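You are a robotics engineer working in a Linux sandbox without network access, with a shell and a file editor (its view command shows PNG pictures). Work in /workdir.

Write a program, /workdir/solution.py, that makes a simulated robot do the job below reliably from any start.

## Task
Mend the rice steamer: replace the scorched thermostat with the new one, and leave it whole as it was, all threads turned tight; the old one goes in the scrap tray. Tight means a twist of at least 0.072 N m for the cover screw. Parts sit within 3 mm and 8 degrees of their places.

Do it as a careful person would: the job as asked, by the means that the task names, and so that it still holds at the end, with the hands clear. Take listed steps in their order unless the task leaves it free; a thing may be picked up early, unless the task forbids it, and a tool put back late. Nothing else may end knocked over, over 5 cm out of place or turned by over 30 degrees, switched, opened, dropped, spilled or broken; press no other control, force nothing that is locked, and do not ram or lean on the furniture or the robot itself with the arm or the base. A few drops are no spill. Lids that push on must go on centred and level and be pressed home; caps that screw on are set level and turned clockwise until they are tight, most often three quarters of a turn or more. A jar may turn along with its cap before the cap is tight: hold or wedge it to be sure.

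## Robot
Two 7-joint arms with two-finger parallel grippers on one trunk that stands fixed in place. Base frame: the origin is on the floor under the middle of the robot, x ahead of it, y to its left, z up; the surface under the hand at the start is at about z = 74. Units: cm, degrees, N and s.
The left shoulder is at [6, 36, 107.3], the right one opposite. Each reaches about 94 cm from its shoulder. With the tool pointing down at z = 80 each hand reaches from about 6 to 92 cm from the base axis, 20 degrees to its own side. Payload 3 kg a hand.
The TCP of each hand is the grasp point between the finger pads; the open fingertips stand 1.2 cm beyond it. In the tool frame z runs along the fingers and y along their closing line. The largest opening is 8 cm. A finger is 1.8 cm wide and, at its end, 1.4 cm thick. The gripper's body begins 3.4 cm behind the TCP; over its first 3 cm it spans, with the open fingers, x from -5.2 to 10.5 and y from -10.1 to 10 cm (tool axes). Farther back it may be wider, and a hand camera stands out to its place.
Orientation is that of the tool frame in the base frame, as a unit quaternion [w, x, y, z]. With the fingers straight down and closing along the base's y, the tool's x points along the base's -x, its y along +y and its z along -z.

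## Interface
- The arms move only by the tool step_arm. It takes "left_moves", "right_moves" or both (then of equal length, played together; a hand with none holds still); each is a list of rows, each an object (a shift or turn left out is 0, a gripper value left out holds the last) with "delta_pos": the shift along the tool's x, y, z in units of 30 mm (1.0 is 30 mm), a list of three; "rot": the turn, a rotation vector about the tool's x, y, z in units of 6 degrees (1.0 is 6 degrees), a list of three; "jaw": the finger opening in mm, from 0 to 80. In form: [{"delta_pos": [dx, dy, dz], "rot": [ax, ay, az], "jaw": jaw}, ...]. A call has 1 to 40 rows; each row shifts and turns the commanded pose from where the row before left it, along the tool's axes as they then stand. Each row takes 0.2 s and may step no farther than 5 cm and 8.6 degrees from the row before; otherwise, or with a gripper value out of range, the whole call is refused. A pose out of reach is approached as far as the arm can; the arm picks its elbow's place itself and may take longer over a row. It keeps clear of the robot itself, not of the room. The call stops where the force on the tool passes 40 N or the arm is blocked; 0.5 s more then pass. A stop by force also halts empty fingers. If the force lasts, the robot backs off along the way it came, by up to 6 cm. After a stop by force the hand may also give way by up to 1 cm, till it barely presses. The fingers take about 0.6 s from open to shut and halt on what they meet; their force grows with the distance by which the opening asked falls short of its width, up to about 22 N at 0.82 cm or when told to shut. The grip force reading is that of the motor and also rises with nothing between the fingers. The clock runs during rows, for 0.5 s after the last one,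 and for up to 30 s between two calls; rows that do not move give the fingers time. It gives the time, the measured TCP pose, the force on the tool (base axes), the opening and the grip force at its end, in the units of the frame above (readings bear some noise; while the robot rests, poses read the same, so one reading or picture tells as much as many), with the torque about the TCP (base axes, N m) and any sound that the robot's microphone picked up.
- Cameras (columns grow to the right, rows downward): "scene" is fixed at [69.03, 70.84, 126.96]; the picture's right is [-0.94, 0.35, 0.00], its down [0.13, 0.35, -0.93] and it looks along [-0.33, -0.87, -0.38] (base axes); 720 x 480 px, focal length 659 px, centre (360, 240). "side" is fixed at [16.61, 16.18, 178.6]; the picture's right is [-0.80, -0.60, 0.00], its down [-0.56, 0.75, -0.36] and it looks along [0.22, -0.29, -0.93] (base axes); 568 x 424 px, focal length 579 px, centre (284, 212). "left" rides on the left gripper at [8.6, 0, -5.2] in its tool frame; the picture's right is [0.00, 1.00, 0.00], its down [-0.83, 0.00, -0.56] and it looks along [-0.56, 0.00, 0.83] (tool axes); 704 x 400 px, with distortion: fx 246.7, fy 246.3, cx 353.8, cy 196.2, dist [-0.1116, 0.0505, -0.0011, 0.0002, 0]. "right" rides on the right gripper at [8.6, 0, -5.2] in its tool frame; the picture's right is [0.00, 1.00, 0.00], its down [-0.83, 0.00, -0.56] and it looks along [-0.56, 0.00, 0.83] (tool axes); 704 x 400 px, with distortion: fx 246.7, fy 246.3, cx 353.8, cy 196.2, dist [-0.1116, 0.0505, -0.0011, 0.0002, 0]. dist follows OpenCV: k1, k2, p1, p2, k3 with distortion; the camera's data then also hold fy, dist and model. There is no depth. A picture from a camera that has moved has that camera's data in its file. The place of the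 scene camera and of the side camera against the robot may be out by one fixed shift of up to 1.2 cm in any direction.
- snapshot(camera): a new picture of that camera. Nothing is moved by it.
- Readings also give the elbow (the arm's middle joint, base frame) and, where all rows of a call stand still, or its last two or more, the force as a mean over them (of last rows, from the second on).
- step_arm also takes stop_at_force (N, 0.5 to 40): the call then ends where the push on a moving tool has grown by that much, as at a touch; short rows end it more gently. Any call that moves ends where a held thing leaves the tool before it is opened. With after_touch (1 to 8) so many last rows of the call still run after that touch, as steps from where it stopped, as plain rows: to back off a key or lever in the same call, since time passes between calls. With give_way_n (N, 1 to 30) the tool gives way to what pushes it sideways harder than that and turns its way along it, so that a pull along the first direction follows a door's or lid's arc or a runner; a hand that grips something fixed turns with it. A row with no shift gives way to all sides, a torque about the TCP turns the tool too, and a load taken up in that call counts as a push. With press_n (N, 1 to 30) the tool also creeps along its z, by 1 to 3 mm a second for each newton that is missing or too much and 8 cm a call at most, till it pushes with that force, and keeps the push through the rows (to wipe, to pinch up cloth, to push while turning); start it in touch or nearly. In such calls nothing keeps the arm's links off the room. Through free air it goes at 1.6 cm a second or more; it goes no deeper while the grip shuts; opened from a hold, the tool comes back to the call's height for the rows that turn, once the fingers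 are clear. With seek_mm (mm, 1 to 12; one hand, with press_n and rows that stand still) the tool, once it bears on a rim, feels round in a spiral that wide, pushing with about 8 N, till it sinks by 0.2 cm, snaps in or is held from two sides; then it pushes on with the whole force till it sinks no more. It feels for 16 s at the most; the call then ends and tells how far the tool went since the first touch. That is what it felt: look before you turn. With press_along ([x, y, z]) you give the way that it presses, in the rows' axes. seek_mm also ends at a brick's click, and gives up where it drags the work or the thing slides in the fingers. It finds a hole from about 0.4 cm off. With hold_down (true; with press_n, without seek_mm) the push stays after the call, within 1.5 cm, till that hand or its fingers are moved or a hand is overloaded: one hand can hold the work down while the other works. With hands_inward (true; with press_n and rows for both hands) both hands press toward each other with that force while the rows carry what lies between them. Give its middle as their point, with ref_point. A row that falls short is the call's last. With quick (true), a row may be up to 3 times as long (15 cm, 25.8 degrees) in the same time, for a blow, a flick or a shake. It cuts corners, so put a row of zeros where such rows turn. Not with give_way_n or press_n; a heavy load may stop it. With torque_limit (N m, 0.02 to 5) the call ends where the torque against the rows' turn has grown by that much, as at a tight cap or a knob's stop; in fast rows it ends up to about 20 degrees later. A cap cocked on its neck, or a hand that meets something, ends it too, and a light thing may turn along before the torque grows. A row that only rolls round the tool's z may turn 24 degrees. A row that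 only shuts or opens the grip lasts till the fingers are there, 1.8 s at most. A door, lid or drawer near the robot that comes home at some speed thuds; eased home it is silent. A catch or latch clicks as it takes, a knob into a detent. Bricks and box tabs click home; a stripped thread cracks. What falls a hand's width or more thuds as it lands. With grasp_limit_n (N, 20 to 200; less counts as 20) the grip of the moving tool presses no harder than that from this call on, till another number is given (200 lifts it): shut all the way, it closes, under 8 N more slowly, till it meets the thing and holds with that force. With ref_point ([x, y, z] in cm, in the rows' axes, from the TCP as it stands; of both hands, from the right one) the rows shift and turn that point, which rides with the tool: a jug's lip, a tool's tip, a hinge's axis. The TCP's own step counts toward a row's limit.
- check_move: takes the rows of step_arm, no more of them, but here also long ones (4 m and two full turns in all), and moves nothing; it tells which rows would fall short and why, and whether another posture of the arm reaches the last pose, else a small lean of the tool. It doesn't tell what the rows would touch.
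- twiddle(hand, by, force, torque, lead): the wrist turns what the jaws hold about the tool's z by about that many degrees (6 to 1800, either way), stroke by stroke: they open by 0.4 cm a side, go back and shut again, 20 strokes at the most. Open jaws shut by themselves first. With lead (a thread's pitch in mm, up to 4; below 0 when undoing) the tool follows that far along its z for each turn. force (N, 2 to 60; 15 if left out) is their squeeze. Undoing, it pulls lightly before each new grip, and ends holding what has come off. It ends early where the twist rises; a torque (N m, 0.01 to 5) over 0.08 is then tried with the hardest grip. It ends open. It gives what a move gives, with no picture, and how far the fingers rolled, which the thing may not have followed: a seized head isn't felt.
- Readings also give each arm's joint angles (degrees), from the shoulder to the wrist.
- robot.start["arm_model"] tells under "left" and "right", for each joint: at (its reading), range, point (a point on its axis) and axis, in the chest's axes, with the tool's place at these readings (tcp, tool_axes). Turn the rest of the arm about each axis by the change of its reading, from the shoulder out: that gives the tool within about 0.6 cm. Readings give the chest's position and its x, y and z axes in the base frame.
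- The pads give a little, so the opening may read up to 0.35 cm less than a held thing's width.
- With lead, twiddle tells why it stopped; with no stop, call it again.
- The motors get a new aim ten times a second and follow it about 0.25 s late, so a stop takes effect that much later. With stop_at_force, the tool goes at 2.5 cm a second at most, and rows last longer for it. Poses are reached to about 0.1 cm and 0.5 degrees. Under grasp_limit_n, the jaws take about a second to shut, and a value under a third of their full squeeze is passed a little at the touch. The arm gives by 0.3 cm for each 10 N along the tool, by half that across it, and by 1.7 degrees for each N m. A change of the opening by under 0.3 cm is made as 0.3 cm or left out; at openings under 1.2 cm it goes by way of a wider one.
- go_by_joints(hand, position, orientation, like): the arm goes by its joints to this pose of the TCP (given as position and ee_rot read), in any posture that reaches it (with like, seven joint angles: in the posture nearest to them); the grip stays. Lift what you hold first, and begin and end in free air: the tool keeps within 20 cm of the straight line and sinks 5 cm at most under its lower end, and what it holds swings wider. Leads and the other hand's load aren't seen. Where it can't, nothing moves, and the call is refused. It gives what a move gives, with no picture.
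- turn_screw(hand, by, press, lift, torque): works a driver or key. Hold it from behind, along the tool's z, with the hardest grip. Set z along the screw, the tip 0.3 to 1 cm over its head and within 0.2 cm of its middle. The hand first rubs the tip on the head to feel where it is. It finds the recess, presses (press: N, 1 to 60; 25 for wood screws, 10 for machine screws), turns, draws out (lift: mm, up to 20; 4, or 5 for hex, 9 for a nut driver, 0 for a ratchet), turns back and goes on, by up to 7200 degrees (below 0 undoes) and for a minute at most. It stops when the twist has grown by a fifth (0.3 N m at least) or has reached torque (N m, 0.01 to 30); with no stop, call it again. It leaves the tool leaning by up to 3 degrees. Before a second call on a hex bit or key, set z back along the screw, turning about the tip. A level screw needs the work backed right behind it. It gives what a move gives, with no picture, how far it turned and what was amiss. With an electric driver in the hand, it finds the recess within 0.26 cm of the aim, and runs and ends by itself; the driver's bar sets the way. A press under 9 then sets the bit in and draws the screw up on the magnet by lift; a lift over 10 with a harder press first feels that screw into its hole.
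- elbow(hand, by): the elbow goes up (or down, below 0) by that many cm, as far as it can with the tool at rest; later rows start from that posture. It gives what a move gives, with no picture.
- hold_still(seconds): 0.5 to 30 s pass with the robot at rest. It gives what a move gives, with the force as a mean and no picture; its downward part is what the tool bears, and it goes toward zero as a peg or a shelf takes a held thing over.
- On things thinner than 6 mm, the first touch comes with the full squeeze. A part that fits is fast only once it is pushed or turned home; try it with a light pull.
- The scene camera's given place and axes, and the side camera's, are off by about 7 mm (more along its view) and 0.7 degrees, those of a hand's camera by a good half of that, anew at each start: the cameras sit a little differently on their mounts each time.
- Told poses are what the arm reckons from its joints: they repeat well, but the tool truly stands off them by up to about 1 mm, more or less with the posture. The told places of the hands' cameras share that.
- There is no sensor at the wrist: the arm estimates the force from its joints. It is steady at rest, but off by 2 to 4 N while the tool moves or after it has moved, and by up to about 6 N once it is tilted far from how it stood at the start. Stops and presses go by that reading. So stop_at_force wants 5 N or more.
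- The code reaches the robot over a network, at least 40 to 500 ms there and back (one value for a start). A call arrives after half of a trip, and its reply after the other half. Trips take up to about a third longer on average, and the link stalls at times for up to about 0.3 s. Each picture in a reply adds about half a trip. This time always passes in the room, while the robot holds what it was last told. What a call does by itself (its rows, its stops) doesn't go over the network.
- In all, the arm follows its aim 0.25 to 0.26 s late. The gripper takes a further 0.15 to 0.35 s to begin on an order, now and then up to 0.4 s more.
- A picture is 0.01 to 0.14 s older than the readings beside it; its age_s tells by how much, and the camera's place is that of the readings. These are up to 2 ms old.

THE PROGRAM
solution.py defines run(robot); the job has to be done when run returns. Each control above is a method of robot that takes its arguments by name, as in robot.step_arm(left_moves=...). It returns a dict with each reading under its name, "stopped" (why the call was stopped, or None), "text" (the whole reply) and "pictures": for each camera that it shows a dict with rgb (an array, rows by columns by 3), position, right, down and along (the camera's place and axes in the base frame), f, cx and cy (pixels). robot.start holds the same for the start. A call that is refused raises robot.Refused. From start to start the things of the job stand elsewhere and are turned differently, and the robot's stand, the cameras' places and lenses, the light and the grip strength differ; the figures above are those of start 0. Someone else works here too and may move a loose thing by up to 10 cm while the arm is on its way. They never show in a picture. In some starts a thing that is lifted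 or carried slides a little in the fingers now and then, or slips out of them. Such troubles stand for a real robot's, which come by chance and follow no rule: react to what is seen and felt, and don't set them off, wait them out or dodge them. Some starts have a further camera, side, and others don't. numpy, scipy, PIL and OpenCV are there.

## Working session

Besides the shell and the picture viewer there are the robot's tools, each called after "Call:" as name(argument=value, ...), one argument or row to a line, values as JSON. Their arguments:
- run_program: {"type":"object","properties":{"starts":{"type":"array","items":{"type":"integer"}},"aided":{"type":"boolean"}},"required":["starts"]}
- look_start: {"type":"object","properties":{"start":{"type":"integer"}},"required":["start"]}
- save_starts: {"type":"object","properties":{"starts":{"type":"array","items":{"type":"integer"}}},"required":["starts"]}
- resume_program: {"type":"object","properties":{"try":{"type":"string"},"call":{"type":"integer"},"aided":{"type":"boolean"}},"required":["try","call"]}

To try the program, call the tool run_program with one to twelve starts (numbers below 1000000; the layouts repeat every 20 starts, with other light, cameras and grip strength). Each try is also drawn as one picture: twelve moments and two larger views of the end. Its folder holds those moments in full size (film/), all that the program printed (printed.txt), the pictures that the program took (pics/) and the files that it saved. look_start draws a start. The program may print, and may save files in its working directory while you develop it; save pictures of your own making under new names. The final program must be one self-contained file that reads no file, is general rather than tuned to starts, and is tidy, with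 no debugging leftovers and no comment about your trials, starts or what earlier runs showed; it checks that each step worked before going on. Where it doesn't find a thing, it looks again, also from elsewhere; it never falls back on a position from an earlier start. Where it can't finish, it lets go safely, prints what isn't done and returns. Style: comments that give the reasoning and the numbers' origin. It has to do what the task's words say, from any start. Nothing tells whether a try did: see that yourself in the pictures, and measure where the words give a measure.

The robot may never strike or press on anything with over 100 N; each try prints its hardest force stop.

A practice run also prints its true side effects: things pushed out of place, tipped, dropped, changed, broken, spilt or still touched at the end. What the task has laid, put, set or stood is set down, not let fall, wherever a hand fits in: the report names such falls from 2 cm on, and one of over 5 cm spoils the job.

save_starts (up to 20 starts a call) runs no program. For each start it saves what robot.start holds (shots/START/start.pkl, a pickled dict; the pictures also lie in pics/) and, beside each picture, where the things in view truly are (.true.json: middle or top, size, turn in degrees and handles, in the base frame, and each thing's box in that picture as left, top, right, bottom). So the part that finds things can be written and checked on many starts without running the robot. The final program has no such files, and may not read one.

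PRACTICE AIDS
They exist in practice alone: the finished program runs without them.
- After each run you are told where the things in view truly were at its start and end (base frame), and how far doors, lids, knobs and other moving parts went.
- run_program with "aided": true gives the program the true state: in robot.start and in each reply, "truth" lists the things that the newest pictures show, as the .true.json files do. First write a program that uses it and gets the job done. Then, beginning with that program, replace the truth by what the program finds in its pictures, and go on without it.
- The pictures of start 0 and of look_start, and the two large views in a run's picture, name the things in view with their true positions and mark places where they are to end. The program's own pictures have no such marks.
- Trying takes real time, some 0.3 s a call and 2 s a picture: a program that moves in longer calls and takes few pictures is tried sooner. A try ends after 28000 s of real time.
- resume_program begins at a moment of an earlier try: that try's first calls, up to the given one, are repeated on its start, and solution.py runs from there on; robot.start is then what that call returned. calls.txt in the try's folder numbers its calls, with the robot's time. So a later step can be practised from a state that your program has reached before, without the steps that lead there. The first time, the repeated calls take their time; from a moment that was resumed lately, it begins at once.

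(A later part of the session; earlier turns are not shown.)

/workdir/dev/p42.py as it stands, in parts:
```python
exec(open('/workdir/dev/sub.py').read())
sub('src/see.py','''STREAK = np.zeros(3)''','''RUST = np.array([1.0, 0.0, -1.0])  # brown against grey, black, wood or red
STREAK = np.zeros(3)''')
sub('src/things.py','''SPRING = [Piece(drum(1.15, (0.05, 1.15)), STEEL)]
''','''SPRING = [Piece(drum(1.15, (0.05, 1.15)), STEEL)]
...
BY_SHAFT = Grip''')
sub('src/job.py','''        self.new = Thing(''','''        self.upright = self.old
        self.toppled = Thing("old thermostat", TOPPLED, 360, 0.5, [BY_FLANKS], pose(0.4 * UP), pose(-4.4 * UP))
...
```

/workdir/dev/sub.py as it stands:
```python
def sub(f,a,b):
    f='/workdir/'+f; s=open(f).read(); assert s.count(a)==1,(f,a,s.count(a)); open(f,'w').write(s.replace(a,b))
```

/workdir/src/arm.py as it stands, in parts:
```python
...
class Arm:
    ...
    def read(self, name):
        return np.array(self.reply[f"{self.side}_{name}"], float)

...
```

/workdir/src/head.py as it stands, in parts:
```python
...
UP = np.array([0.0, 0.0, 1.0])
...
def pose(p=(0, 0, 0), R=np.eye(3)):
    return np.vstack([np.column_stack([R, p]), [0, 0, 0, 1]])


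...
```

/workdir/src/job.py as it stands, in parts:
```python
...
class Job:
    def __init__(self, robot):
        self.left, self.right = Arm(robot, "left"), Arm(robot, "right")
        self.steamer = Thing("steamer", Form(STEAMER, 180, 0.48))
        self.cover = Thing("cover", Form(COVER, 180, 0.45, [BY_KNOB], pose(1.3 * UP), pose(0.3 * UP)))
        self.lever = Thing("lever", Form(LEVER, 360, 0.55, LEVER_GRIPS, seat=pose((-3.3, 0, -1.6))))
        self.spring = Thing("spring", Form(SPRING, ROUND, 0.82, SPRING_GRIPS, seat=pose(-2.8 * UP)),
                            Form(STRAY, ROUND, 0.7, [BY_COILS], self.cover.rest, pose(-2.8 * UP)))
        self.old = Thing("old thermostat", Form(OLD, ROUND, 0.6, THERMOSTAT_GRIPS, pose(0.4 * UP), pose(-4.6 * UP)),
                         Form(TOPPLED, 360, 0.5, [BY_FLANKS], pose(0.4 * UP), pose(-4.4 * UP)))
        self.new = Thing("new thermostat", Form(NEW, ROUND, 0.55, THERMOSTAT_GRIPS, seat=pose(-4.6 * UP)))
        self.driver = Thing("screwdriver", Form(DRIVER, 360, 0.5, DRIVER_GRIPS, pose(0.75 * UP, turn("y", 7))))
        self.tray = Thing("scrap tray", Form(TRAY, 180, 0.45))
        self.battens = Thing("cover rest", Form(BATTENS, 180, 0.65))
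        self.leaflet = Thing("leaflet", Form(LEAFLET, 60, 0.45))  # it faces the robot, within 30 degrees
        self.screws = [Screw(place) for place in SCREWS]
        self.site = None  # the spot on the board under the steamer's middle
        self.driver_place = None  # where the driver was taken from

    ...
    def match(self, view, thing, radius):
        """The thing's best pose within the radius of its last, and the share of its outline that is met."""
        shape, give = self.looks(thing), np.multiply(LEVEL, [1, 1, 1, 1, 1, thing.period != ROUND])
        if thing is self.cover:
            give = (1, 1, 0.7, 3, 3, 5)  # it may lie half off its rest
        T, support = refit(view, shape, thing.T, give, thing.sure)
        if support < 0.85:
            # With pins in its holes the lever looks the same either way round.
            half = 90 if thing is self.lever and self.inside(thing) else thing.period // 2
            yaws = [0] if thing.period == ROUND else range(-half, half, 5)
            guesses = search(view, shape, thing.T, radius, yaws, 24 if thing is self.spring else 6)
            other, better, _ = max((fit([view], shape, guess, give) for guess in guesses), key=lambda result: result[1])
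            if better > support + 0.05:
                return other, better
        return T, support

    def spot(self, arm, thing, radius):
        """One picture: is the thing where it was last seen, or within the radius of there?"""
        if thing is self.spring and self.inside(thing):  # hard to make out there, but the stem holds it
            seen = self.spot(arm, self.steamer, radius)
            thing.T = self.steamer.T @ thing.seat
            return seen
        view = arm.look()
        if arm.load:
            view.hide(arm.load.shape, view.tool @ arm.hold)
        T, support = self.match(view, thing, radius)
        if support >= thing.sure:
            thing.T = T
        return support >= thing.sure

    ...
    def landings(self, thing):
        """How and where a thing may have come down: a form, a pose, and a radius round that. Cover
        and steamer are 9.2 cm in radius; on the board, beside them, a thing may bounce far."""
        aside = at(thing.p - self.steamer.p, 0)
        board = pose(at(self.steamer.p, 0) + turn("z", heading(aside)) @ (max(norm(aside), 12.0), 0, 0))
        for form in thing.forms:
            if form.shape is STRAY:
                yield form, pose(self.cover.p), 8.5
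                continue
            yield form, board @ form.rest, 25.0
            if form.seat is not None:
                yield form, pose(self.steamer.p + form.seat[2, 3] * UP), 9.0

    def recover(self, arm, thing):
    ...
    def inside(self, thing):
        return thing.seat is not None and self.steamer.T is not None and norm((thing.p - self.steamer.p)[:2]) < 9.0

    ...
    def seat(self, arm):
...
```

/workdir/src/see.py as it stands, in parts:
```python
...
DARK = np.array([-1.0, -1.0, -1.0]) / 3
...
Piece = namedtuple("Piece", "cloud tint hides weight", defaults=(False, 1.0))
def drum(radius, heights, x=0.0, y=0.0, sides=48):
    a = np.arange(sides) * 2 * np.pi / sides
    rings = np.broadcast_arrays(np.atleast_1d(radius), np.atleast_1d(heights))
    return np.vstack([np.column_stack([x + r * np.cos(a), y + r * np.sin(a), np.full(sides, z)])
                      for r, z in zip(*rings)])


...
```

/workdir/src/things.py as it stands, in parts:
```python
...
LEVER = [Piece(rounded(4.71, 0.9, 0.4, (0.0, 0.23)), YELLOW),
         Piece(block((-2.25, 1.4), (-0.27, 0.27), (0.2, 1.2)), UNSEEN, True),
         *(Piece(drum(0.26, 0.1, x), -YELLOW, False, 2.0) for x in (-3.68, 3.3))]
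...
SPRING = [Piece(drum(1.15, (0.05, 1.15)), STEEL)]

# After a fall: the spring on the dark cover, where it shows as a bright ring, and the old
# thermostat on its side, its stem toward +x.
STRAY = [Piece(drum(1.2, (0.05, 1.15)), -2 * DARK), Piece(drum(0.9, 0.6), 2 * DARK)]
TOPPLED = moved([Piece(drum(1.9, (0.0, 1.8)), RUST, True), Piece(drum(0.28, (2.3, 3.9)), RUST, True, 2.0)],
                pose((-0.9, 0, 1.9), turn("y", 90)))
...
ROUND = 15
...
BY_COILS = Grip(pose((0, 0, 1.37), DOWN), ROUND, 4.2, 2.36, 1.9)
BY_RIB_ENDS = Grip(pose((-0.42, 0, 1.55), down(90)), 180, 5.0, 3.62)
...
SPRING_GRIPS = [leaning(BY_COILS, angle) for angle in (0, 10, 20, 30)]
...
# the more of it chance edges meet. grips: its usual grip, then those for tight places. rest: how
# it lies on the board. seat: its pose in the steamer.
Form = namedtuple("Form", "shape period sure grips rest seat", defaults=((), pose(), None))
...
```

View /tmp/a.png

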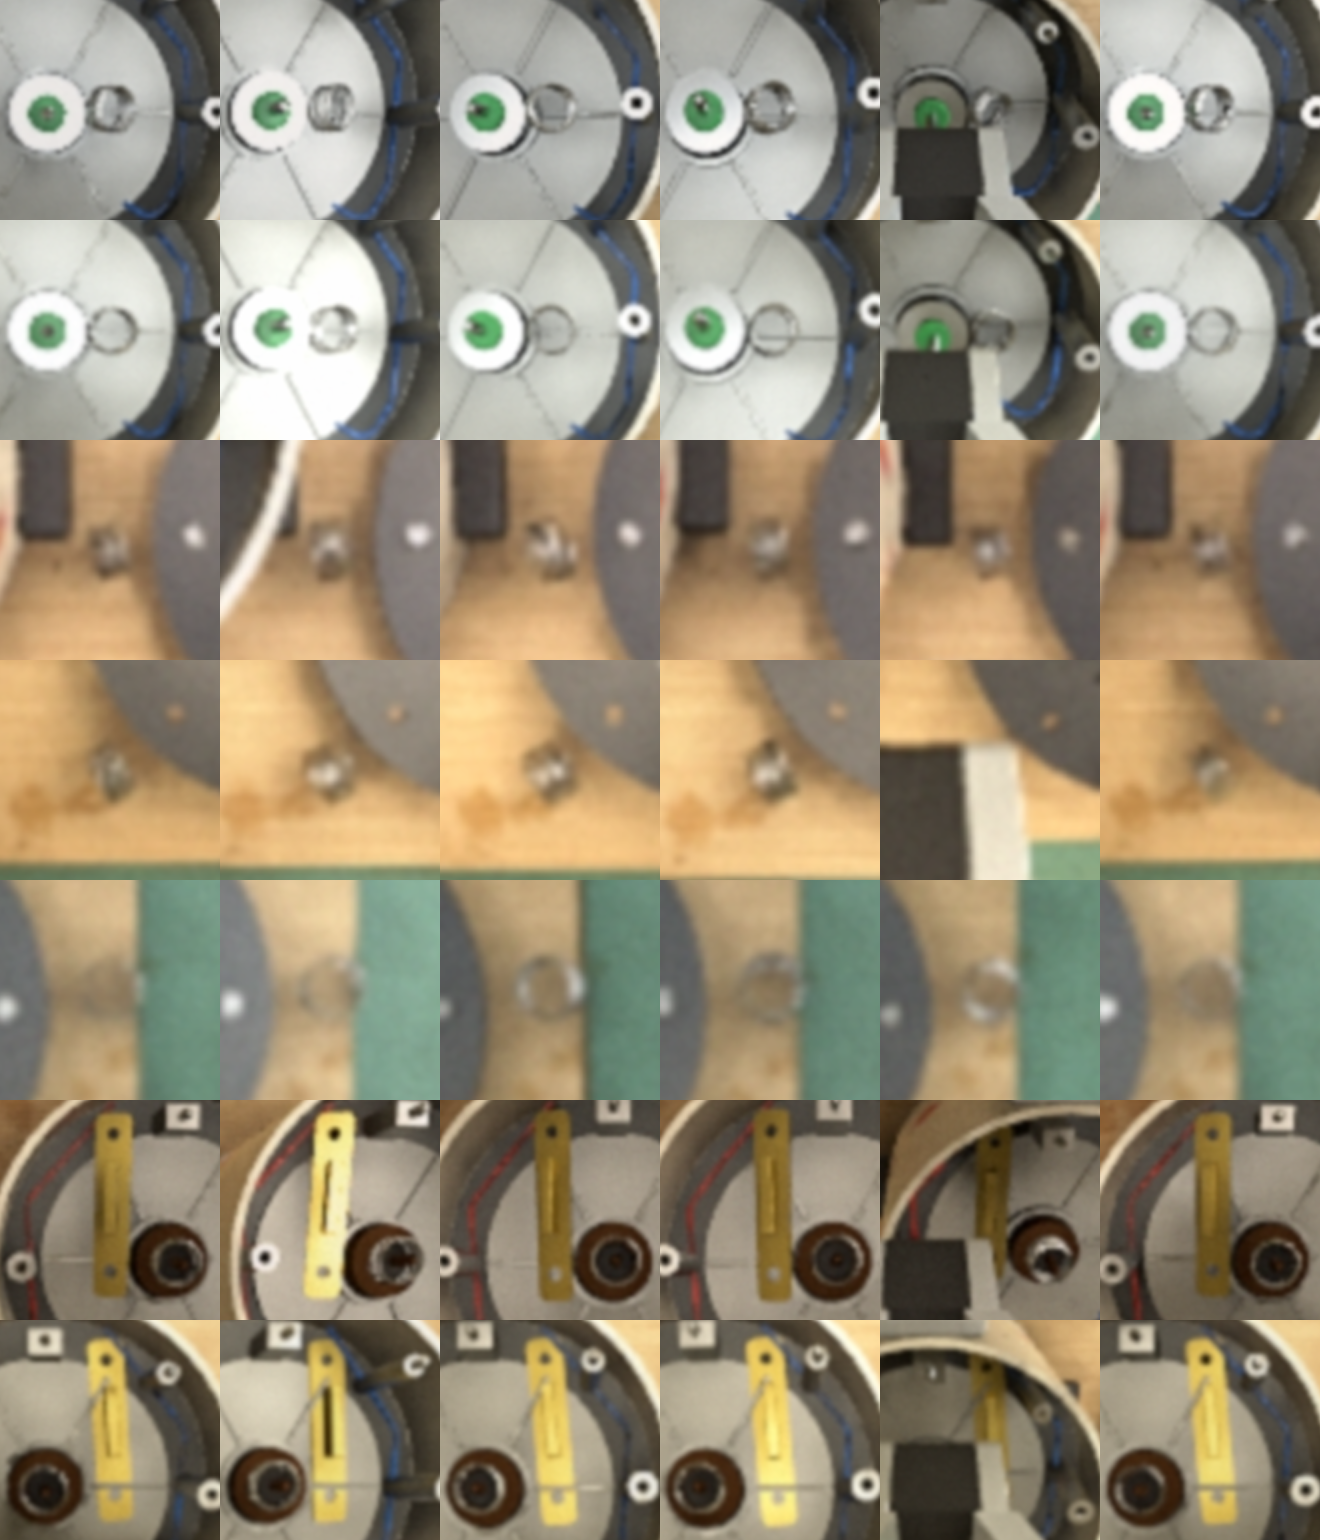

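```bash
cd /workdir && cp -r src src_063 && python3 - <<'E'
exec(open('/workdir/dev/sub.py').read())
sub('src/things.py','''# After a fall: the spring on the dark cover, where it shows as a bright ring, and the old
# thermostat on its side, its stem toward +x.
STRAY = [Piece(drum(1.2, (0.05, 1.15)), -2 * DARK), Piece(drum(0.9, 0.6), 2 * DARK)]
''','''# After a fall: the spring as a bright ring on the dark cover or as a dark ring on the steamer's
# light heating plate, and the old thermostat on its side, its stem toward +x.
PLATE = pose(-4.1 * UP)
STRAY = [Piece(drum(1.2, (0.05, 1.15)), -2 * DARK), Piece(drum(0.9, 0.6), 2 * DARK)]
LOOSE = [piece._replace(tint=-piece.tint) for piece in STRAY]
''')
sub('src/things.py','''# it lies on the board. seat: its pose in the steamer.''','''# it lies on the board, if it is met there. seat: its pose in the steamer.''')
sub('src/job.py','''seat=pose((-3.3, 0, -1.6))))
''','''seat=pose((-3.3, 0, -1.6))),
                           Form(LEVER, 360, 0.55, [BY_RIB_ENDS], None, PLATE))
''')
sub('src/job.py','''                            Form(STRAY, ROUND, 0.7, [BY_COILS], self.cover.rest, pose(-2.8 * UP)))
''','''                            Form(STRAY, ROUND, 0.7, SPRING_GRIPS[:1], self.cover.rest),
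                            Form(LOOSE, ROUND, 0.7, SPRING_GRIPS[:1], None, PLATE))
''')
sub('src/job.py','''            half = 90 if thing is self.lever and self.inside(thing) else thing.period // 2
''','''            pinned = thing is self.lever and self.inside(thing) and thing.seat is not PLATE
            half = 90 if pinned else thing.period // 2
''')
sub('src/job.py','''        if thing is self.spring and self.inside(thing):  # hard''','''        if thing.shape is SPRING and self.inside(thing):  # hard''')
sub('src/job.py','''                yield form, pose(self.cover.p), 8.5
                continue
            yield form, board @ form.rest, 25.0
            if form.seat is not None:
                yield form, pose(self.steamer.p + form.seat[2, 3] * UP), 9.0
''','''                yield form, pose(self.cover.p), 8.5
            elif form.rest is not None:
                yield form, board @ form.rest, 25.0
            if form.seat is not None:
                yield form, pose(self.steamer.p + form.seat[2, 3] * UP), 9.0
''')
E
cat dev/t_rec.py
```

```text
exec(open('/workdir/dev/e2.py').read())
import time,re
KEYS = {'cover': 'bottom cover', 'lever': 'lever', 'spring': 'spring', 'old': 'scorched', 'new': 'new th', 'driver': 'driver'}
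def mkjob(d):
    Arm.__init__=lambda s,r,side: setattr(s,'side',side)
    j=Job(None)
    for k,T in d['things'].items():
        if hasattr(j,k): getattr(j,k).T=T
    j.site=at(j.steamer.p,0)
    return j
def replay(run,s,first,n,key,steamer=None):
    F=sorted(glob.glob('/workdir/runs/%s_start%d/v*.pkl'%(run,s))); k=[i for i,f in enumerate(F) if '/'+first in f][0]
    D=[loadpk(f) for f in F[k:k+n]]
    for d in D: d['v']=View(d['pic'],d['tool'],d['seat'],d['mount'],d['gap'])
    j=mkjob(D[0]); thing=getattr(j,key); land=list(j.landings(thing))
    print('==',run,s,key,'last',thing.p,'steamer',j.steamer.p)
    for f,d in zip(F[k:],D):
        t=tr(d,KEYS[key]) if d.get('truth') else None
        o=f.split('/')[-1][:4]+' tcp %s'%d['tool'][:3,3].round(0); t0=time.process_time()
        for form,thing.T,radius in land:
            thing.assume(form,thing.T); thing.T,q=j.match(d['v'],thing,radius)
            ok=abs(thing.p[2]-j.resting(thing)[2,3])<3
            o+=' | %s l%.0f %+.2f%s'%(thing.p.round(1),lean(thing.T[:3,2]),q-form.sure,'' if ok else 'x')
        print(o,'%.0fs'%(time.process_time()-t0),(t['centre'],t['tilt']) if t else '')
if __name__=='__main__':
    replay(sys.argv[1],int(sys.argv[2]),sys.argv[3],int(sys.argv[4]),sys.argv[5])
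```

```bash
cd /workdir && ls && cat build.sh && wc -l src/*.py && diff -r src src_063
```

```text
build.sh
dev
pics
runs
shots
solution.py
src
src_033
src_038
src_040
src_049
src_056
src_059
src_060
src_063
start0
#!/bin/sh
cd /workdir && cat src/head.py src/see.py src/things.py src/arm.py src/job.py > solution.py
for f in "$@"; do cat dev/$f.py >> solution.py; done
python3 -m py_compile solution.py && rm -rf __pycache__ && wc -l solution.py
  203 src/arm.py
   95 src/head.py
  671 src/job.py
  230 src/see.py
  137 src/things.py
 1336 total
diff -r src/job.py src_063/job.py
53,54c53
<         self.lever = Thing("lever", Form(LEVER, 360, 0.55, LEVER_GRIPS, seat=pose((-3.3, 0, -1.6))),
<                            Form(LEVER, 360, 0.55, [BY_RIB_ENDS], None, PLATE))
---
>         self.lever = Thing("lever", Form(LEVER, 360, 0.55, LEVER_GRIPS, seat=pose((-3.3, 0, -1.6))))
56,57c55
<                             Form(STRAY, ROUND, 0.7, SPRING_GRIPS[:1], self.cover.rest),
<                             Form(LOOSE, ROUND, 0.7, SPRING_GRIPS[:1], None, PLATE))
---
>                             Form(STRAY, ROUND, 0.7, [BY_COILS], self.cover.rest, pose(-2.8 * UP)))
82,83c80
<             pinned = thing is self.lever and self.inside(thing) and thing.seat is not PLATE
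<             half = 90 if pinned else thing.period // 2
---
>             half = 90 if thing is self.lever and self.inside(thing) else thing.period // 2
93c90
<         if thing.shape is SPRING and self.inside(thing):  # hard to make out there, but the stem holds it
---
>         if thing is self.spring and self.inside(thing):  # hard to make out there, but the stem holds it
123,124c120,121
<             elif form.rest is not None:
<                 yield form, board @ form.rest, 25.0
---
>                 continue
>             yield form, board @ form.rest, 25.0
diff -r src/things.py src_063/things.py
50,52c50,51
< # After a fall: the spring as a bright ring on the dark cover or as a dark ring on the steamer's
< # light heating plate, and the old thermostat on its side, its stem toward +x.
< PLATE = pose(-4.1 * UP)
---
> # After a fall: the spring on the dark cover, where it shows as a bright ring, and the old
> # thermostat on its side, its stem toward +x.
54d52
< LOOSE = [piece._replace(tint=-piece.tint) for piece in STRAY]
116c114
< # it lies on the board, if it is met there. seat: its pose in the steamer.
---
> # it lies on the board. seat: its pose in the steamer.
```

```bash
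cd /workdir && cat src/job.py
```

```text
# ---------------------------------------------------------------- the job
HOVER = 5.5  # from this far above a grip the camera sees the whole thing, past the fingers
LEVEL = (1, 1, 0, 0, 0, 5)  # how a thing on a known level may differ from where it was expected
SLIP = (0.4, 0.1, 0.4, 1, 8, 2)  # how a thing may shift between the pads: mostly along them
LOOKOUTS = ((0, 0), (3, -9), (3, 9), (9, 0), (-12, 0))  # above a place, and all round it

# The driver changes hands above the steamer, slanted so that both wrists lean to their own side.
MEETING = pose((45, 0, 31), turn("x", 45) @ down(90)) @ inv(BY_SHAFT.tool)

# Corners of the gripper's body, and of the motor and the camera before and behind it, in the tool frame.
HAND = np.vstack([block(np.linspace(-2.1, 2.1, 5), np.linspace(-10.1, 10.1, 9), (-3.4, -9.0)),
                  block((-5.3, 7.3, 11.0), (-2.2, 0.0, 2.2), (-4.2,))])

# Shifts and turns of the tool with which a part feels for its seat. The fits leave about 1 mm of
# play, and the part's place in the fingers is least certain along the tool's x.
FEELERS = [nudge(np.array([x, y, 0, 0, 0, yaw])) for x, y, yaw in (
    (0, 0, 0), (0.14, 0, 0), (-0.14, 0, 0), (0, 0.14, 0), (0, -0.14, 0), (0.28, 0, 0), (-0.28, 0, 0),
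    (0, 0, 0.8), (0, 0, -0.8))]

# The height over the cover at which the driver's tip sits in a screw that is home, or free.
HOME, FREE = 0.08, 0.52


class Screw:
    """One of the cover's captive screws, and what the driver has felt of it."""

    def __init__(self, place):
        self.place, self.level, self.strokes = place, HOME, 0
        self.shift = np.zeros(3)  # from where its cross is seen to where it was found

    @property
    def press(self):
        return 8.0 if self.level < 0.35 else 6.0  # once free, it wobbles


def persist(step, *args):
    """Every step starts from what the hands hold and see, so it can simply be begun again."""
    for _ in range(7):
        try:
            return step(*args)
        except Mishap as mishap:
            print(f"Trying again: {mishap}.")
    return step(*args)


class Job:
    def __init__(self, robot):
        self.left, self.right = Arm(robot, "left"), Arm(robot, "right")
        self.steamer = Thing("steamer", Form(STEAMER, 180, 0.48))
        self.cover = Thing("cover", Form(COVER, 180, 0.45, [BY_KNOB], pose(1.3 * UP), pose(0.3 * UP)))
        self.lever = Thing("lever", Form(LEVER, 360, 0.55, LEVER_GRIPS, seat=pose((-3.3, 0, -1.6))),
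                           Form(LEVER, 360, 0.55, [BY_RIB_ENDS], None, PLATE))
        self.spring = Thing("spring", Form(SPRING, ROUND, 0.82, SPRING_GRIPS, seat=pose(-2.8 * UP)),
                            Form(STRAY, ROUND, 0.7, SPRING_GRIPS[:1], self.cover.rest),
                            Form(LOOSE, ROUND, 0.7, SPRING_GRIPS[:1], None, PLATE))
        self.old = Thing("old thermostat", Form(OLD, ROUND, 0.6, THERMOSTAT_GRIPS, pose(0.4 * UP), pose(-4.6 * UP)),
                         Form(TOPPLED, 360, 0.5, [BY_FLANKS], pose(0.4 * UP), pose(-4.4 * UP)))
        self.new = Thing("new thermostat", Form(NEW, ROUND, 0.55, THERMOSTAT_GRIPS, seat=pose(-4.6 * UP)))
        self.driver = Thing("screwdriver", Form(DRIVER, 360, 0.5, DRIVER_GRIPS, pose(0.75 * UP, turn("y", 7))))
        self.tray = Thing("scrap tray", Form(TRAY, 180, 0.45))
        self.battens = Thing("cover rest", Form(BATTENS, 180, 0.65))
        self.leaflet = Thing("leaflet", Form(LEAFLET, 60, 0.45))  # it faces the robot, within 30 degrees
        self.screws = [Screw(place) for place in SCREWS]
        self.site = None  # the spot on the board under the steamer's middle
        self.driver_place = None  # where the driver was taken from

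    # ------------------------------------------------------------ finding things
    def looks(self, thing):
        """In the steamer, the new thermostat's top is as grey as what is round it."""
        return NEW[1:] if thing is self.new and self.inside(thing) else thing.shape

    def match(self, view, thing, radius):
        """The thing's best pose within the radius of its last, and the share of its outline that is met."""
        shape, give = self.looks(thing), np.multiply(LEVEL, [1, 1, 1, 1, 1, thing.period != ROUND])
        if thing is self.cover:
            give = (1, 1, 0.7, 3, 3, 5)  # it may lie half off its rest
        T, support = refit(view, shape, thing.T, give, thing.sure)
        if support < 0.85:
            # With pins in its holes the lever looks the same either way round.
            pinned = thing is self.lever and self.inside(thing) and thing.seat is not PLATE
            half = 90 if pinned else thing.period // 2
            yaws = [0] if thing.period == ROUND else range(-half, half, 5)
            guesses = search(view, shape, thing.T, radius, yaws, 24 if thing is self.spring else 6)
            other, better, _ = max((fit([view], shape, guess, give) for guess in guesses), key=lambda result: result[1])
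            if better > support + 0.05:
                return other, better
        return T, support

    def spot(self, arm, thing, radius):
        """One picture: is the thing where it was last seen, or within the radius of there?"""
        if thing.shape is SPRING and self.inside(thing):  # hard to make out there, but the stem holds it
            seen = self.spot(arm, self.steamer, radius)
            thing.T = self.steamer.T @ thing.seat
            return seen
        view = arm.look()
        if arm.load:
            view.hide(arm.load.shape, view.tool @ arm.hold)
        T, support = self.match(view, thing, radius)
        if support >= thing.sure:
            thing.T = T
        return support >= thing.sure

    def find(self, arm, thing, radius=13.0):
        """Looks from where the hand is and then, if need be, from other places."""
        if self.spot(arm, thing, radius):
            return
        for shift in LOOKOUTS:
            arm.overlook(thing.p[:2] + shift)
            if self.spot(arm, thing, radius + 5):
                return
        raise Trouble(f"the {thing.name} cannot be found")

    def landings(self, thing):
        """How and where a thing may have come down: a form, a pose, and a radius round that. Cover
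        and steamer are 9.2 cm in radius; on the board, beside them, a thing may bounce far."""
        aside = at(thing.p - self.steamer.p, 0)
        board = pose(at(self.steamer.p, 0) + turn("z", heading(aside)) @ (max(norm(aside), 12.0), 0, 0))
        for form in thing.forms:
            if form.shape is STRAY:
                yield form, pose(self.cover.p), 8.5
            elif form.rest is not None:
                yield form, board @ form.rest, 25.0
            if form.seat is not None:
                yield form, pose(self.steamer.p + form.seat[2, 3] * UP), 9.0

    def recover(self, arm, thing):
        """Finds a thing that fell. It may have bounced to any side, so it is looked for from all
        round, and the clearest sighting counts. That may be aslant: a look from above follows."""
        place, landings = thing.p[:2], list(self.landings(thing))
        sightings = [(0.0, thing.forms[0], self.resting(thing))]
        for shift in LOOKOUTS:
            arm.overlook(place + shift)
            view = arm.look()
            for form, T, radius in landings:
                thing.assume(form, T)
                thing.T, support = self.match(view, thing, radius)
                if abs(thing.p[2] - self.resting(thing)[2, 3]) < 3.0:  # on the right side of the rim
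                    sightings.append((support - form.sure, form, thing.T))
        thing.assume(*max(sightings, key=lambda sighting: sighting[0])[1:])
        arm.overlook(thing.p)
        self.find(arm, thing)

    def hover(self, arm, thing, plan):
        """Goes over plan(), a tool pose that depends on where the thing is, until a look from
        there agrees. Things may have been moved while the hand was on its way."""
        self.make_way(arm)
        for _ in range(4):
            over = raised(plan(), HOVER)
            arm.travel(over)
            self.find(arm, thing)
            if near(over, raised(plan(), HOVER), 1.0, 20.0):
                if not near(arm.T, over, 1.0, 20.0):
                    arm.travel(over)
                return plan()
        raise Mishap(f"the {thing.name} is not seen twice in the same place")

    def inside(self, thing):
        return thing.seat is not None and self.steamer.T is not None and norm((thing.p - self.steamer.p)[:2]) < 9.0

    def resting(self, thing):
        """The thing's pose once it has come to rest below where it was last seen."""
        base = pose((RIM + thing.seat[2, 3]) * UP) if self.inside(thing) else thing.rest
        return pose(at(thing.p, 0), turn("z", heading(thing.T[:3, 0]))) @ base

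    # ------------------------------------------------------------ finding room
    def make_way(self, arm):
        (self.left if arm is self.right else self.right).park()

    def room(self, points, but, tray):
        """The least distance from the points to anything that stands on the board, but one.
        Fingers need only miss the tray's walls; a load must miss all of it."""
        clouds = [carry(self.steamer.T, cloud) for cloud in BULK] + [carry(self.tray.T, cloud) for cloud in tray]
        if but.shape is STRAY:  # it lies on the cover
            clouds += [carry(self.cover.T, cloud) for cloud in STUDS]
            but = self.cover
        clouds += [carry(thing.T, thing.cloud) for thing in (self.cover, self.lever, self.old, self.new, self.driver)
                   if thing is not but and thing.T is not None and thing.p[2] < 5.0]
        behind, aside, _ = carry(inv(self.leaflet.T @ SHEET), points).T
        gaps = [np.maximum(-behind - 0.4, np.abs(aside) - 28.0).min()]  # its ends are seen only roughly
        for cloud in clouds:
            hull, top = cv2.convexHull(cloud[:, :2].astype(np.float32)), cloud[:, 2].max()
            gaps += [max(-cv2.pointPolygonTest(hull, (x, y), True), z - top) for x, y, z in points]
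        return min(gaps)

    def leeway(self, T, thing, grip):
        """The room round a hand at T whose fingers are open for this grip. In the steamer they must
        miss its wall and posts. Elsewhere the arm must also be able to fold up so far: by its model,
        the wrist, 21 cm up the tool, stays 30.5 cm from the shoulder."""
        tips = block((-0.9, 0.0, 0.9), np.outer((-1, 1), grip.jaw / 2 + np.linspace(0, 1.5, 4)).ravel(), (1.2,))
        if norm((T[:3, 3] - self.steamer.p)[:2]) < 9.0:
            tips = carry(inv(self.steamer.T) @ T, tips)[:, :2]
            return min(8.7 - norm(tips, axis=1).max(), norm(tips[:, None] - POSTS, axis=2).min() - 0.7)
        reach = [norm(carry(T, -21 * UP)[:2] - arm.shoulder) - 30.5 for arm in (self.left, self.right)]
        return min(self.room(carry(T, np.vstack([HAND, tips])), thing, WALLS), *reach)

    def roomiest(self, goals, thing, grip=None):
        """Of these tool poses, the least turned one that leaves the hand 1.5 cm all round."""
        grip = grip or thing.grips[0]
        return max(goals, key=lambda T: min(self.leeway(T, thing, grip), 1.5) - abs(heading(-T[:3, 0])) / 200)

    def choose_grip(self, thing):
        """The thing's first grip that leaves the hand 0.7 cm, or else the one that leaves it most,
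        and the tool's pose in it."""
        tight = []
        for grip in thing.grips:
            goal = self.roomiest([T @ grip.tool for T in spins(thing.T, grip.step)], thing, grip)
            leeway = self.leeway(goal, thing, grip)
            if self.inside(thing) or leeway > 0.7:
                return grip, goal
            tight.append((leeway, grip, goal))
        leeway, grip, goal = max(tight, key=lambda choice: choice[0])
        if leeway < -0.5:  # the sizes are rounded up by about that much
            raise Trouble(f"there is no room for a hand at the {thing.name}")
        return grip, goal

    def free_spot(self, arm):
        """The tool pose that puts the load on the emptiest part of the arm's half of the board.
        The board reaches 36 cm to either side, but there are pegs in its left corner."""
        thing = arm.load

        def merit(T):
            room = min(self.room(carry(T, thing.cloud[::6]), thing, [self.tray.cloud]),
                       self.leeway(T @ inv(arm.hold), thing, arm.held_by),
                       self.leeway(T @ thing.grips[0].tool, thing, thing.grips[0]), 3.0)
            x, y, _ = T[:3, 3] - self.site
            return room + abs(y) / 10 - abs(x) / 100

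        ys = range(16, 27, 2) if arm is self.left else range(-32, -15, 2)
        spots = [pose(self.site + (x, y, 0)) @ thing.rest for x in range(-11, 8, 2) for y in ys]
        return max(spots, key=merit) @ inv(arm.hold)

    # ------------------------------------------------------------ taking and putting
    def pick(self, arm, thing):
        if arm.load is thing:
            arm.play(STILL)  # only a fresh reading shows that it is still held
            return
        self.make_way(arm)
        if thing.p[2] > self.resting(thing)[2, 3] + 3.0:  # it left the fingers in mid-air
            self.recover(arm, thing)
        else:
            thing.T = self.resting(thing)
        arm.jaws(thing.grips[0].jaw)
        self.hover(arm, thing, lambda: self.choose_grip(thing)[1])
        grip, goal = self.choose_grip(thing)
        if grip is thing.grips[0]:
            self.lift(arm, thing, grip, goal)
        else:
            arm.jaws(grip.jaw)
            self.lift(arm, thing, grip, goal)
            self.set_down(arm, self.free_spot(arm))
            raise Mishap(f"the {thing.name} first had to be moved into the open")

    def lift(self, arm, thing, grip, goal):
        """Grips the thing and eases it up. A cover that is still screwed on would lift the steamer."""
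        arm.grasp(thing, grip, goal)
        start, force = arm.T, min(arm.read("wrist_force")[2], 1.0)  # more is the fingertips resting
        arm.play(arm.line_rows(start, raised(start, 0.8), 0.3) + STILL)
        # Two rough gauges of the pull: the arm's own estimate, and its sag of 0.03 cm a newton.
        pull = (force - arm.read("wrist_force")[2] + (start[2, 3] + 0.8 - arm.p[2]) / 0.03) / 2
        if thing is self.cover and pull > 4.5:
            arm.move(start, 0.3)
            arm.release(HOVER)
            raise Stuck("the cover does not come free")
        arm.move(raised(start, 3.0), 1.0)

    def set_down(self, arm, goal):
        """Lowers the load by touch, from 2.5 cm up: one that has swung in the fingers hangs low."""
        self.make_way(arm)
        arm.travel(raised(goal, 2.5))
        for _ in range(3):
            if not arm.touch(raised(goal, -1.5)):
                raise Mishap(f"there is nothing under the {arm.load.name}")
            if arm.p[2] < goal[2, 3] + 0.4:
                break
        thing = arm.load
        arm.release(HOVER)
        thing.T = self.resting(thing)

    def set_aside(self, arm):
< truncated lines 282-368 >
...he light
        board, and how far it sticks out is felt on the cover, next to the screw."""
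        left = self.left
        left.travel(pose(self.site + (-3, 14, HIGH), DOWN), height=HIGH)
        view = left.look()
        T, support = refit(view, moved(DRIVER, left.hold), view.tool, (0.4, 0.1, 0.4, 1, 8, 0))
        left.hold = inv(view.tool) @ T @ left.hold
        if support < 0.5 or lean(left.hold[:3, 0]) > 4.0 or left.prised:
            self.return_driver()
            raise Mishap("the screwdriver sits askew in the fingers")
        self.find(left, self.cover)
        self.cover.T = self.resting(self.cover)
        left.travel(self.over_screw(0.8 * place, left.hold[:3, 3], 1.5), height=HIGH)
        if not left.touch(raised(left.T, -2.5)):
            raise Mishap("the screwdriver's tip did not meet the cover")
        left.hold[2, 3] = left.p[2] - self.cover.p[2]
        left.hold = inv(view.tool) @ fit([view], DRIVER, view.tool @ left.hold, (0, 0.3, 0.3, 0, 3, 3))[0]
        left.move(self.over_screw(0.8 * place, left.hold[:3, 3], 1.3))
        left.move(self.over_screw(place, left.hold[:3, 3], 1.3))

    def set_tip(self, screw, shift):
        """Presses the tip on the screw, aiming by one picture of both the driver and the cover:
        the one settles in the fingers and the other creeps with the steamer. Returns the tip."""
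        left, view = self.left, self.left.look()
        T, held, _ = fit([view], DRIVER, view.tool @ left.hold, (0, 0.1, 0.1, 0, 1, 1), 5.0)
        view.hide(DRIVER, T)
        cover, seen = refit(view, COVER, self.cover.T, LEVEL)
        if held < 0.5 or seen < 0.4 or left.prised:
            left.move(raised(left.T, 2.0))
            raise Mishap("the screwdriver or the cover has shifted")
        self.cover.T, tip = cover, carry(inv(view.tool), T[:3, 3])
        goal = self.over_screw(screw.place + shift, tip, screw.level + 0.55)
        left.move(goal)
        left.settle(goal, 1)
        left.play([{}] * 5, press_n=screw.press)
        return tip

    def level(self, tip):
        """The pressed tip's height over the cover."""
        return carry(self.left.T, tip)[2] - self.cover.p[2]

    def enter(self, screw, lowest):
        """Finds the mouth of the cross, where the tip stands 0.1 cm over its level. The mouth is
        0.2 cm in radius and the aim may be out by more. A tip that misses stands on the head,
        0.3 cm over its level, or beside it, and is tried again round the last good place."""
        for step in (0.0, *drum(0.18, 0.0, sides=6)[[0, 2, 4, 1, 3, 5]]):
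            tip = self.set_tip(screw, screw.shift + step)
            level = self.level(tip)
            if lowest < level < screw.level + 0.2:
                screw.shift += 0.7 * step  # the mouth's middle is likely a little short of the hit
                return tip
            self.left.move(raised(self.left.T, max(screw.level + 1.0 - level, 0.7)))
        return self.set_tip(screw, screw.shift)

    def stroke(self, screw, sense, limit):
        """Three quarters of a turn; sense 1 tightens. The wrist winds back by whole quarters, so
        that the tip meets the cross in step, and the first quarter is slow, to let it drop in.
        The driver can swing between the pads, so the hand first moves over till it is upright.
        Returns the tip, and whether the twist passed the limit."""
        left = self.left
        # A tip as low as the cover is beside the screw, unless that is being run home.
        lowest = -np.inf if sense > 0 and screw.level < 0.25 else 0.05
        back = 90.0 * ((abs(left.roll_room()[sense < 0]) + 5.0) // 90.0)
        left.play(left.roll_rows(-sense * back) + STILL)
        tip = self.enter(screw, lowest)
        rest = min(abs(left.roll_room()[sense > 0]), 273.0) - 90.0
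        rows = [{"delta_pos": [tip[0] / 6, 0, 0]}] * 2
        rows += left.roll_rows(sense * 90.0, 9.1) + left.roll_rows(sense * rest, 17.0)
        tip[0] = 0.0
        stopped = left.play(rows, press_n=screw.press, torque_limit=limit, ref_point=tip.tolist())
        level = self.level(tip)
        if level < lowest:
            left.move(raised(left.T, 2.0))
            raise Mishap("the tip has slid off the screw")
        # A stroke lifts the head by 0.06 cm; much more means that the tip has ridden out.
        screw.level = min(level, screw.level + 0.1)
        return tip, stopped

    def draw_out(self, sense):
        """Eases the tip off the flanks, where it would cling, and lifts it by 1 cm."""
        self.left.play(self.left.roll_rows(-sense * 3.0) + [{}, {"delta_pos": [0, 0, -1 / 3]}])

    def begin_screw(self, screw, sense):
        self.fetch_driver()
        self.gauge_driver(screw.place)
        screw.shift = np.zeros(3)
        self.left.play(self.left.roll_rows(self.left.roll_room()[sense < 0]))

    def undo(self, screw, strokes=9):
        """The thread is under six turns long, or eight strokes; the ninth is to spare. A screw
        that binds at the thread's very start is not forced, but run in a little and out again."""
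        self.begin_screw(screw, -1)
        for _ in range(15):
            _, stopped = self.stroke(screw, -1, 0.45)
            self.draw_out(-1)
            risen = screw.level > FREE - 0.14
            if not stopped:
                screw.strokes += 1
            elif risen:
                self.stroke(screw, 1, 0.35)
                self.draw_out(1)
                screw.strokes = min(screw.strokes - 1, strokes - 2)
            if risen and screw.strokes >= strokes:
                break

    def twist(self, **pressing):
        """The twist reading after a small step clockwise."""
        self.left.play(self.left.roll_rows(6.0) + STILL, **pressing)
        return self.left.read("torque")[2]

    def feels_tight(self, tip):
        """Turns on in small steps till the twist reads 0.4 N m, and draws out. That is short of
        the 0.7 at which the steamer turns along. The reading strays by up to 0.35 with the
        posture, so the last steps are repeated in the air: the difference must be twice 0.072."""
        left, gap, twists = self.left, self.left.gap, [0.0] * 3
        for _ in range(15):
            twists = twists[1:] + [self.twist(press_n=8.0, ref_point=tip.tolist())]
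            # A weak grip gives first: the square handle then begins to prise the fingers open.
            yielded, risen = left.gap > gap + 0.08, np.mean(twists) > 0.4
            if yielded or risen or left.roll_room()[1] < 0:
                break
        self.draw_out(1)
        if yielded or not risen:
            return yielded
        left.play(left.roll_rows(-15.0))
        return np.mean(twists) - np.mean([self.twist() for _ in range(3)]) > 2 * 0.072

    def tighten(self, screw):
        self.begin_screw(screw, 1)
        for _ in range(16):
            tip, stopped = self.stroke(screw, 1, 0.35)
            if not stopped:
                self.draw_out(1)
            elif self.feels_tight(tip):
                if screw.level < HOME + 0.17:
                    return
                self.undo(screw, screw.strokes + 3)
                raise Mishap("a screw binds before it is home")
        raise Mishap("a screw does not come tight")

    # ------------------------------------------------------------ the steps
    def find_steamer(self):
        self.left.park()
        self.right.travel(pose((43, -6, 35), SLANT), height=HIGH)
        self.cover.T = pose((52, 5, RIM + 0.3))  # the search starts in the middle of the hands' reach
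        self.find(self.right, self.cover, 25.0)
        self.steamer.T = self.cover.T @ inv(self.cover.seat)

    def calibrate(self, arm):
        """Feels the height of the cover's knob, then finds how the hand's camera truly sits: only
        the right mount makes views of the cover from all sides agree."""
        self.make_way(arm)
        arm.jaws(0.0)
        self.cover.T = self.resting(self.cover)
        knob = RIM + 0.3 + KNOB + 1.1  # the fingertips reach 1.2 past the TCP, and give a little
        goal = self.hover(arm, self.cover, lambda: pose(at(self.cover.p, knob), DOWN))
        if not arm.touch(raised(goal, -3.0)):
            raise Mishap("the fingers did not meet the cover's knob")
        arm.floor += arm.p[2] - knob
        sign, views = 1 if arm is self.right else -1, []
        for yaw, z, aside in ((0, 22, 0), (0, 28, -9), (90, 28, 8), (90, 22, 0), (180, 22, 0), (180, 28, 9)):
            arm.travel(pose(at(self.cover.p, z), down(sign * yaw)) @ pose((0, sign * aside, 0)), 8.0)
            views.append(arm.look())
        T = self.resting(self.cover)
        for reach in (40.0, 25.0, 12.0):  # a mount 1 cm out puts opposite views 40 px apart
            T = fit(views, COVER[:1], T, (1, 1, 0, 0, 0, 0), reach, [0.5] * 6)[0]
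        T, support, mount = fit(views, COVER, T, (1, 1, 0, 0, 0, 3), 4.0, [0.5] * 6)
        arm.travel(pose(at(self.cover.p, HIGH), DOWN))
        if support < 0.6:
            raise Mishap("the views of the cover do not agree")
        self.cover.T, self.steamer.T, arm.mount = T, T @ inv(self.cover.seat), mount

    def survey(self, arm, *things):
        """Finds the things on the arm's own half of the board."""
        self.site = at(self.steamer.p, 0)
        half = self.site + (-3, 20 if arm is self.left else -20, 0)
        arm.overlook(half)
        for thing in things:
            thing.T = pose(half) @ thing.rest
            self.find(arm, thing, 20.0)

    def find_leaflet(self):
        """The leaflet stands somewhere behind the board, which ends 14 cm past the steamer's middle.
        If no look shows how far behind, the hands keep out of all that space."""
        edge = pose(self.site + (16, -26, 0))
        for y in (-20, -28, -12):
            self.right.overlook(self.site + (-3, y, 0))
            self.leaflet.T = edge @ pose((4, 0, 0))
            if self.spot(self.right, self.leaflet, 12.0) and self.leaflet.p[0] > edge[0, 3]:
                return
        self.leaflet.T = edge

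    def take_off_cover(self):
        try:
            self.pick(self.left, self.cover)
        except Stuck:
            for screw in self.screws:
                persist(self.undo, screw, screw.strokes + 3)
            persist(self.return_driver)
            raise
        if self.lever.T is None:  # where the cover first comes off is where the steamer now stands
            self.steamer.T = self.resting(self.cover) @ inv(self.cover.seat)
            for thing in (self.lever, self.spring, self.old):
                thing.T = self.steamer.T @ thing.seat
        self.set_aside(self.left)
        self.find(self.left, self.cover)

    def take_out_lever(self):
        self.pick(self.right, self.lever)
        self.set_aside(self.right)
        self.find(self.right, self.lever)

    def take_out_spring(self):
        """The left hand keeps the spring while the right one swaps the thermostats."""
        self.pick(self.left, self.spring)
        self.left.park()

    def scrap_old(self):
        right, old = self.right, self.old
        self.pick(right, old)
        goal = self.hover(right, self.tray, lambda: self.roomiest(
            [T @ inv(right.hold) for T in spins(self.tray.T @ old.rest, ROUND)], old))
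        self.set_down(right, goal)
        self.find(right, old)
        self.find(right, self.tray)
        if norm((old.p - self.tray.p)[:2]) > 4.6:  # on the tray's wall it would be 5.1 or more
            raise Mishap("the old thermostat is not in the tray")

    def put_in(self, thing):
        right = self.right
        self.pick(right, thing)
        self.hover(right, self.steamer, lambda: self.seat_goal(thing, right.hold))
        if thing is self.lever:
            self.check_hold(right, 0.3)
        self.seat(right)

    def put_back_spring(self):
        left, spring = self.left, self.spring
        self.pick(left, spring)
        self.hover(left, self.steamer, lambda: self.seat_goal(spring, left.hold))
        self.feel_in(left)
        left.release(3.0)
        # A second pinch, across the first, centres it round the collar and shows that it stands.
        spring.T = self.steamer.T @ spring.seat
        goal = spring.T @ pose(R=turn("z", -90)) @ BY_COILS.tool
        left.travel(raised(goal, HOVER))
        left.grasp(spring, BY_COILS, goal)
        left.release(HOVER)

    def put_back_cover(self):
        """The cover hides the steamer from the hand that carries it, so that is measured first."""
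        left, cover = self.left, self.cover
        if not left.load and cover.p[2] < RIM / 2:
            self.hover(left, self.steamer, lambda: self.steamer.T @ cover.seat @ BY_KNOB.tool)
        self.pick(left, cover)
        left.travel(raised(self.seat_goal(cover, left.hold), HOVER))
        self.check_hold(left, 0.0)
        self.seat(left)
        for screw in self.screws:
            screw.level = FREE

    def clear(self, arm):
        """Puts down whatever is still held, and takes the hand away."""
        if arm.load is self.driver and arm is self.left:
            self.hand_over(self.left, self.right, BY_SHAFT)
        elif arm.load:
            self.set_aside(arm)
        arm.park()


def run(robot):
    job = Job(robot)
    steps = [("find the steamer", job.find_steamer),
             ("gauge the left camera", job.calibrate, job.left),
             ("find the cover's rest", job.survey, job.left, job.battens),
             ("gauge the right camera", job.calibrate, job.right),
             ("find the tool and the parts", job.survey, job.right, job.driver, job.tray, job.new),
             ("find the leaflet", job.find_leaflet),
             ("undo the first screw", job.undo, job.screws[0]),
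             ("undo the second screw", job.undo, job.screws[1]),
             ("lay the screwdriver down", job.return_driver),
             ("take off the cover", job.take_off_cover),
             ("take out the lever", job.take_out_lever),
             ("take out the spring", job.take_out_spring),
             ("put the old thermostat in the tray", job.scrap_old),
             ("seat the new thermostat", job.put_in, job.new),
             ("put back the spring", job.put_back_spring),
             ("put back the lever", job.put_in, job.lever),
             ("put back the cover", job.put_back_cover),
             ("tighten the first screw", job.tighten, job.screws[0]),
             ("tighten the second screw", job.tighten, job.screws[1]),
             ("put back the screwdriver", job.return_driver)]
    try:
        while steps:
            persist(*steps[0][1:])
            steps.pop(0)
        print("The steamer is mended.")
    except Exception as trouble:  # whatever went wrong, the hands must still let go
        print(f"Stopped: {trouble}. Not done: {'; '.join(step[0] for step in steps)}.")
    for arm in (job.left, job.right):
        try:
            persist(job.clear, arm)
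        except (Trouble, robot.Refused) as trouble:
            print(f"The {arm.side} hand is not clear: {trouble}.")
```

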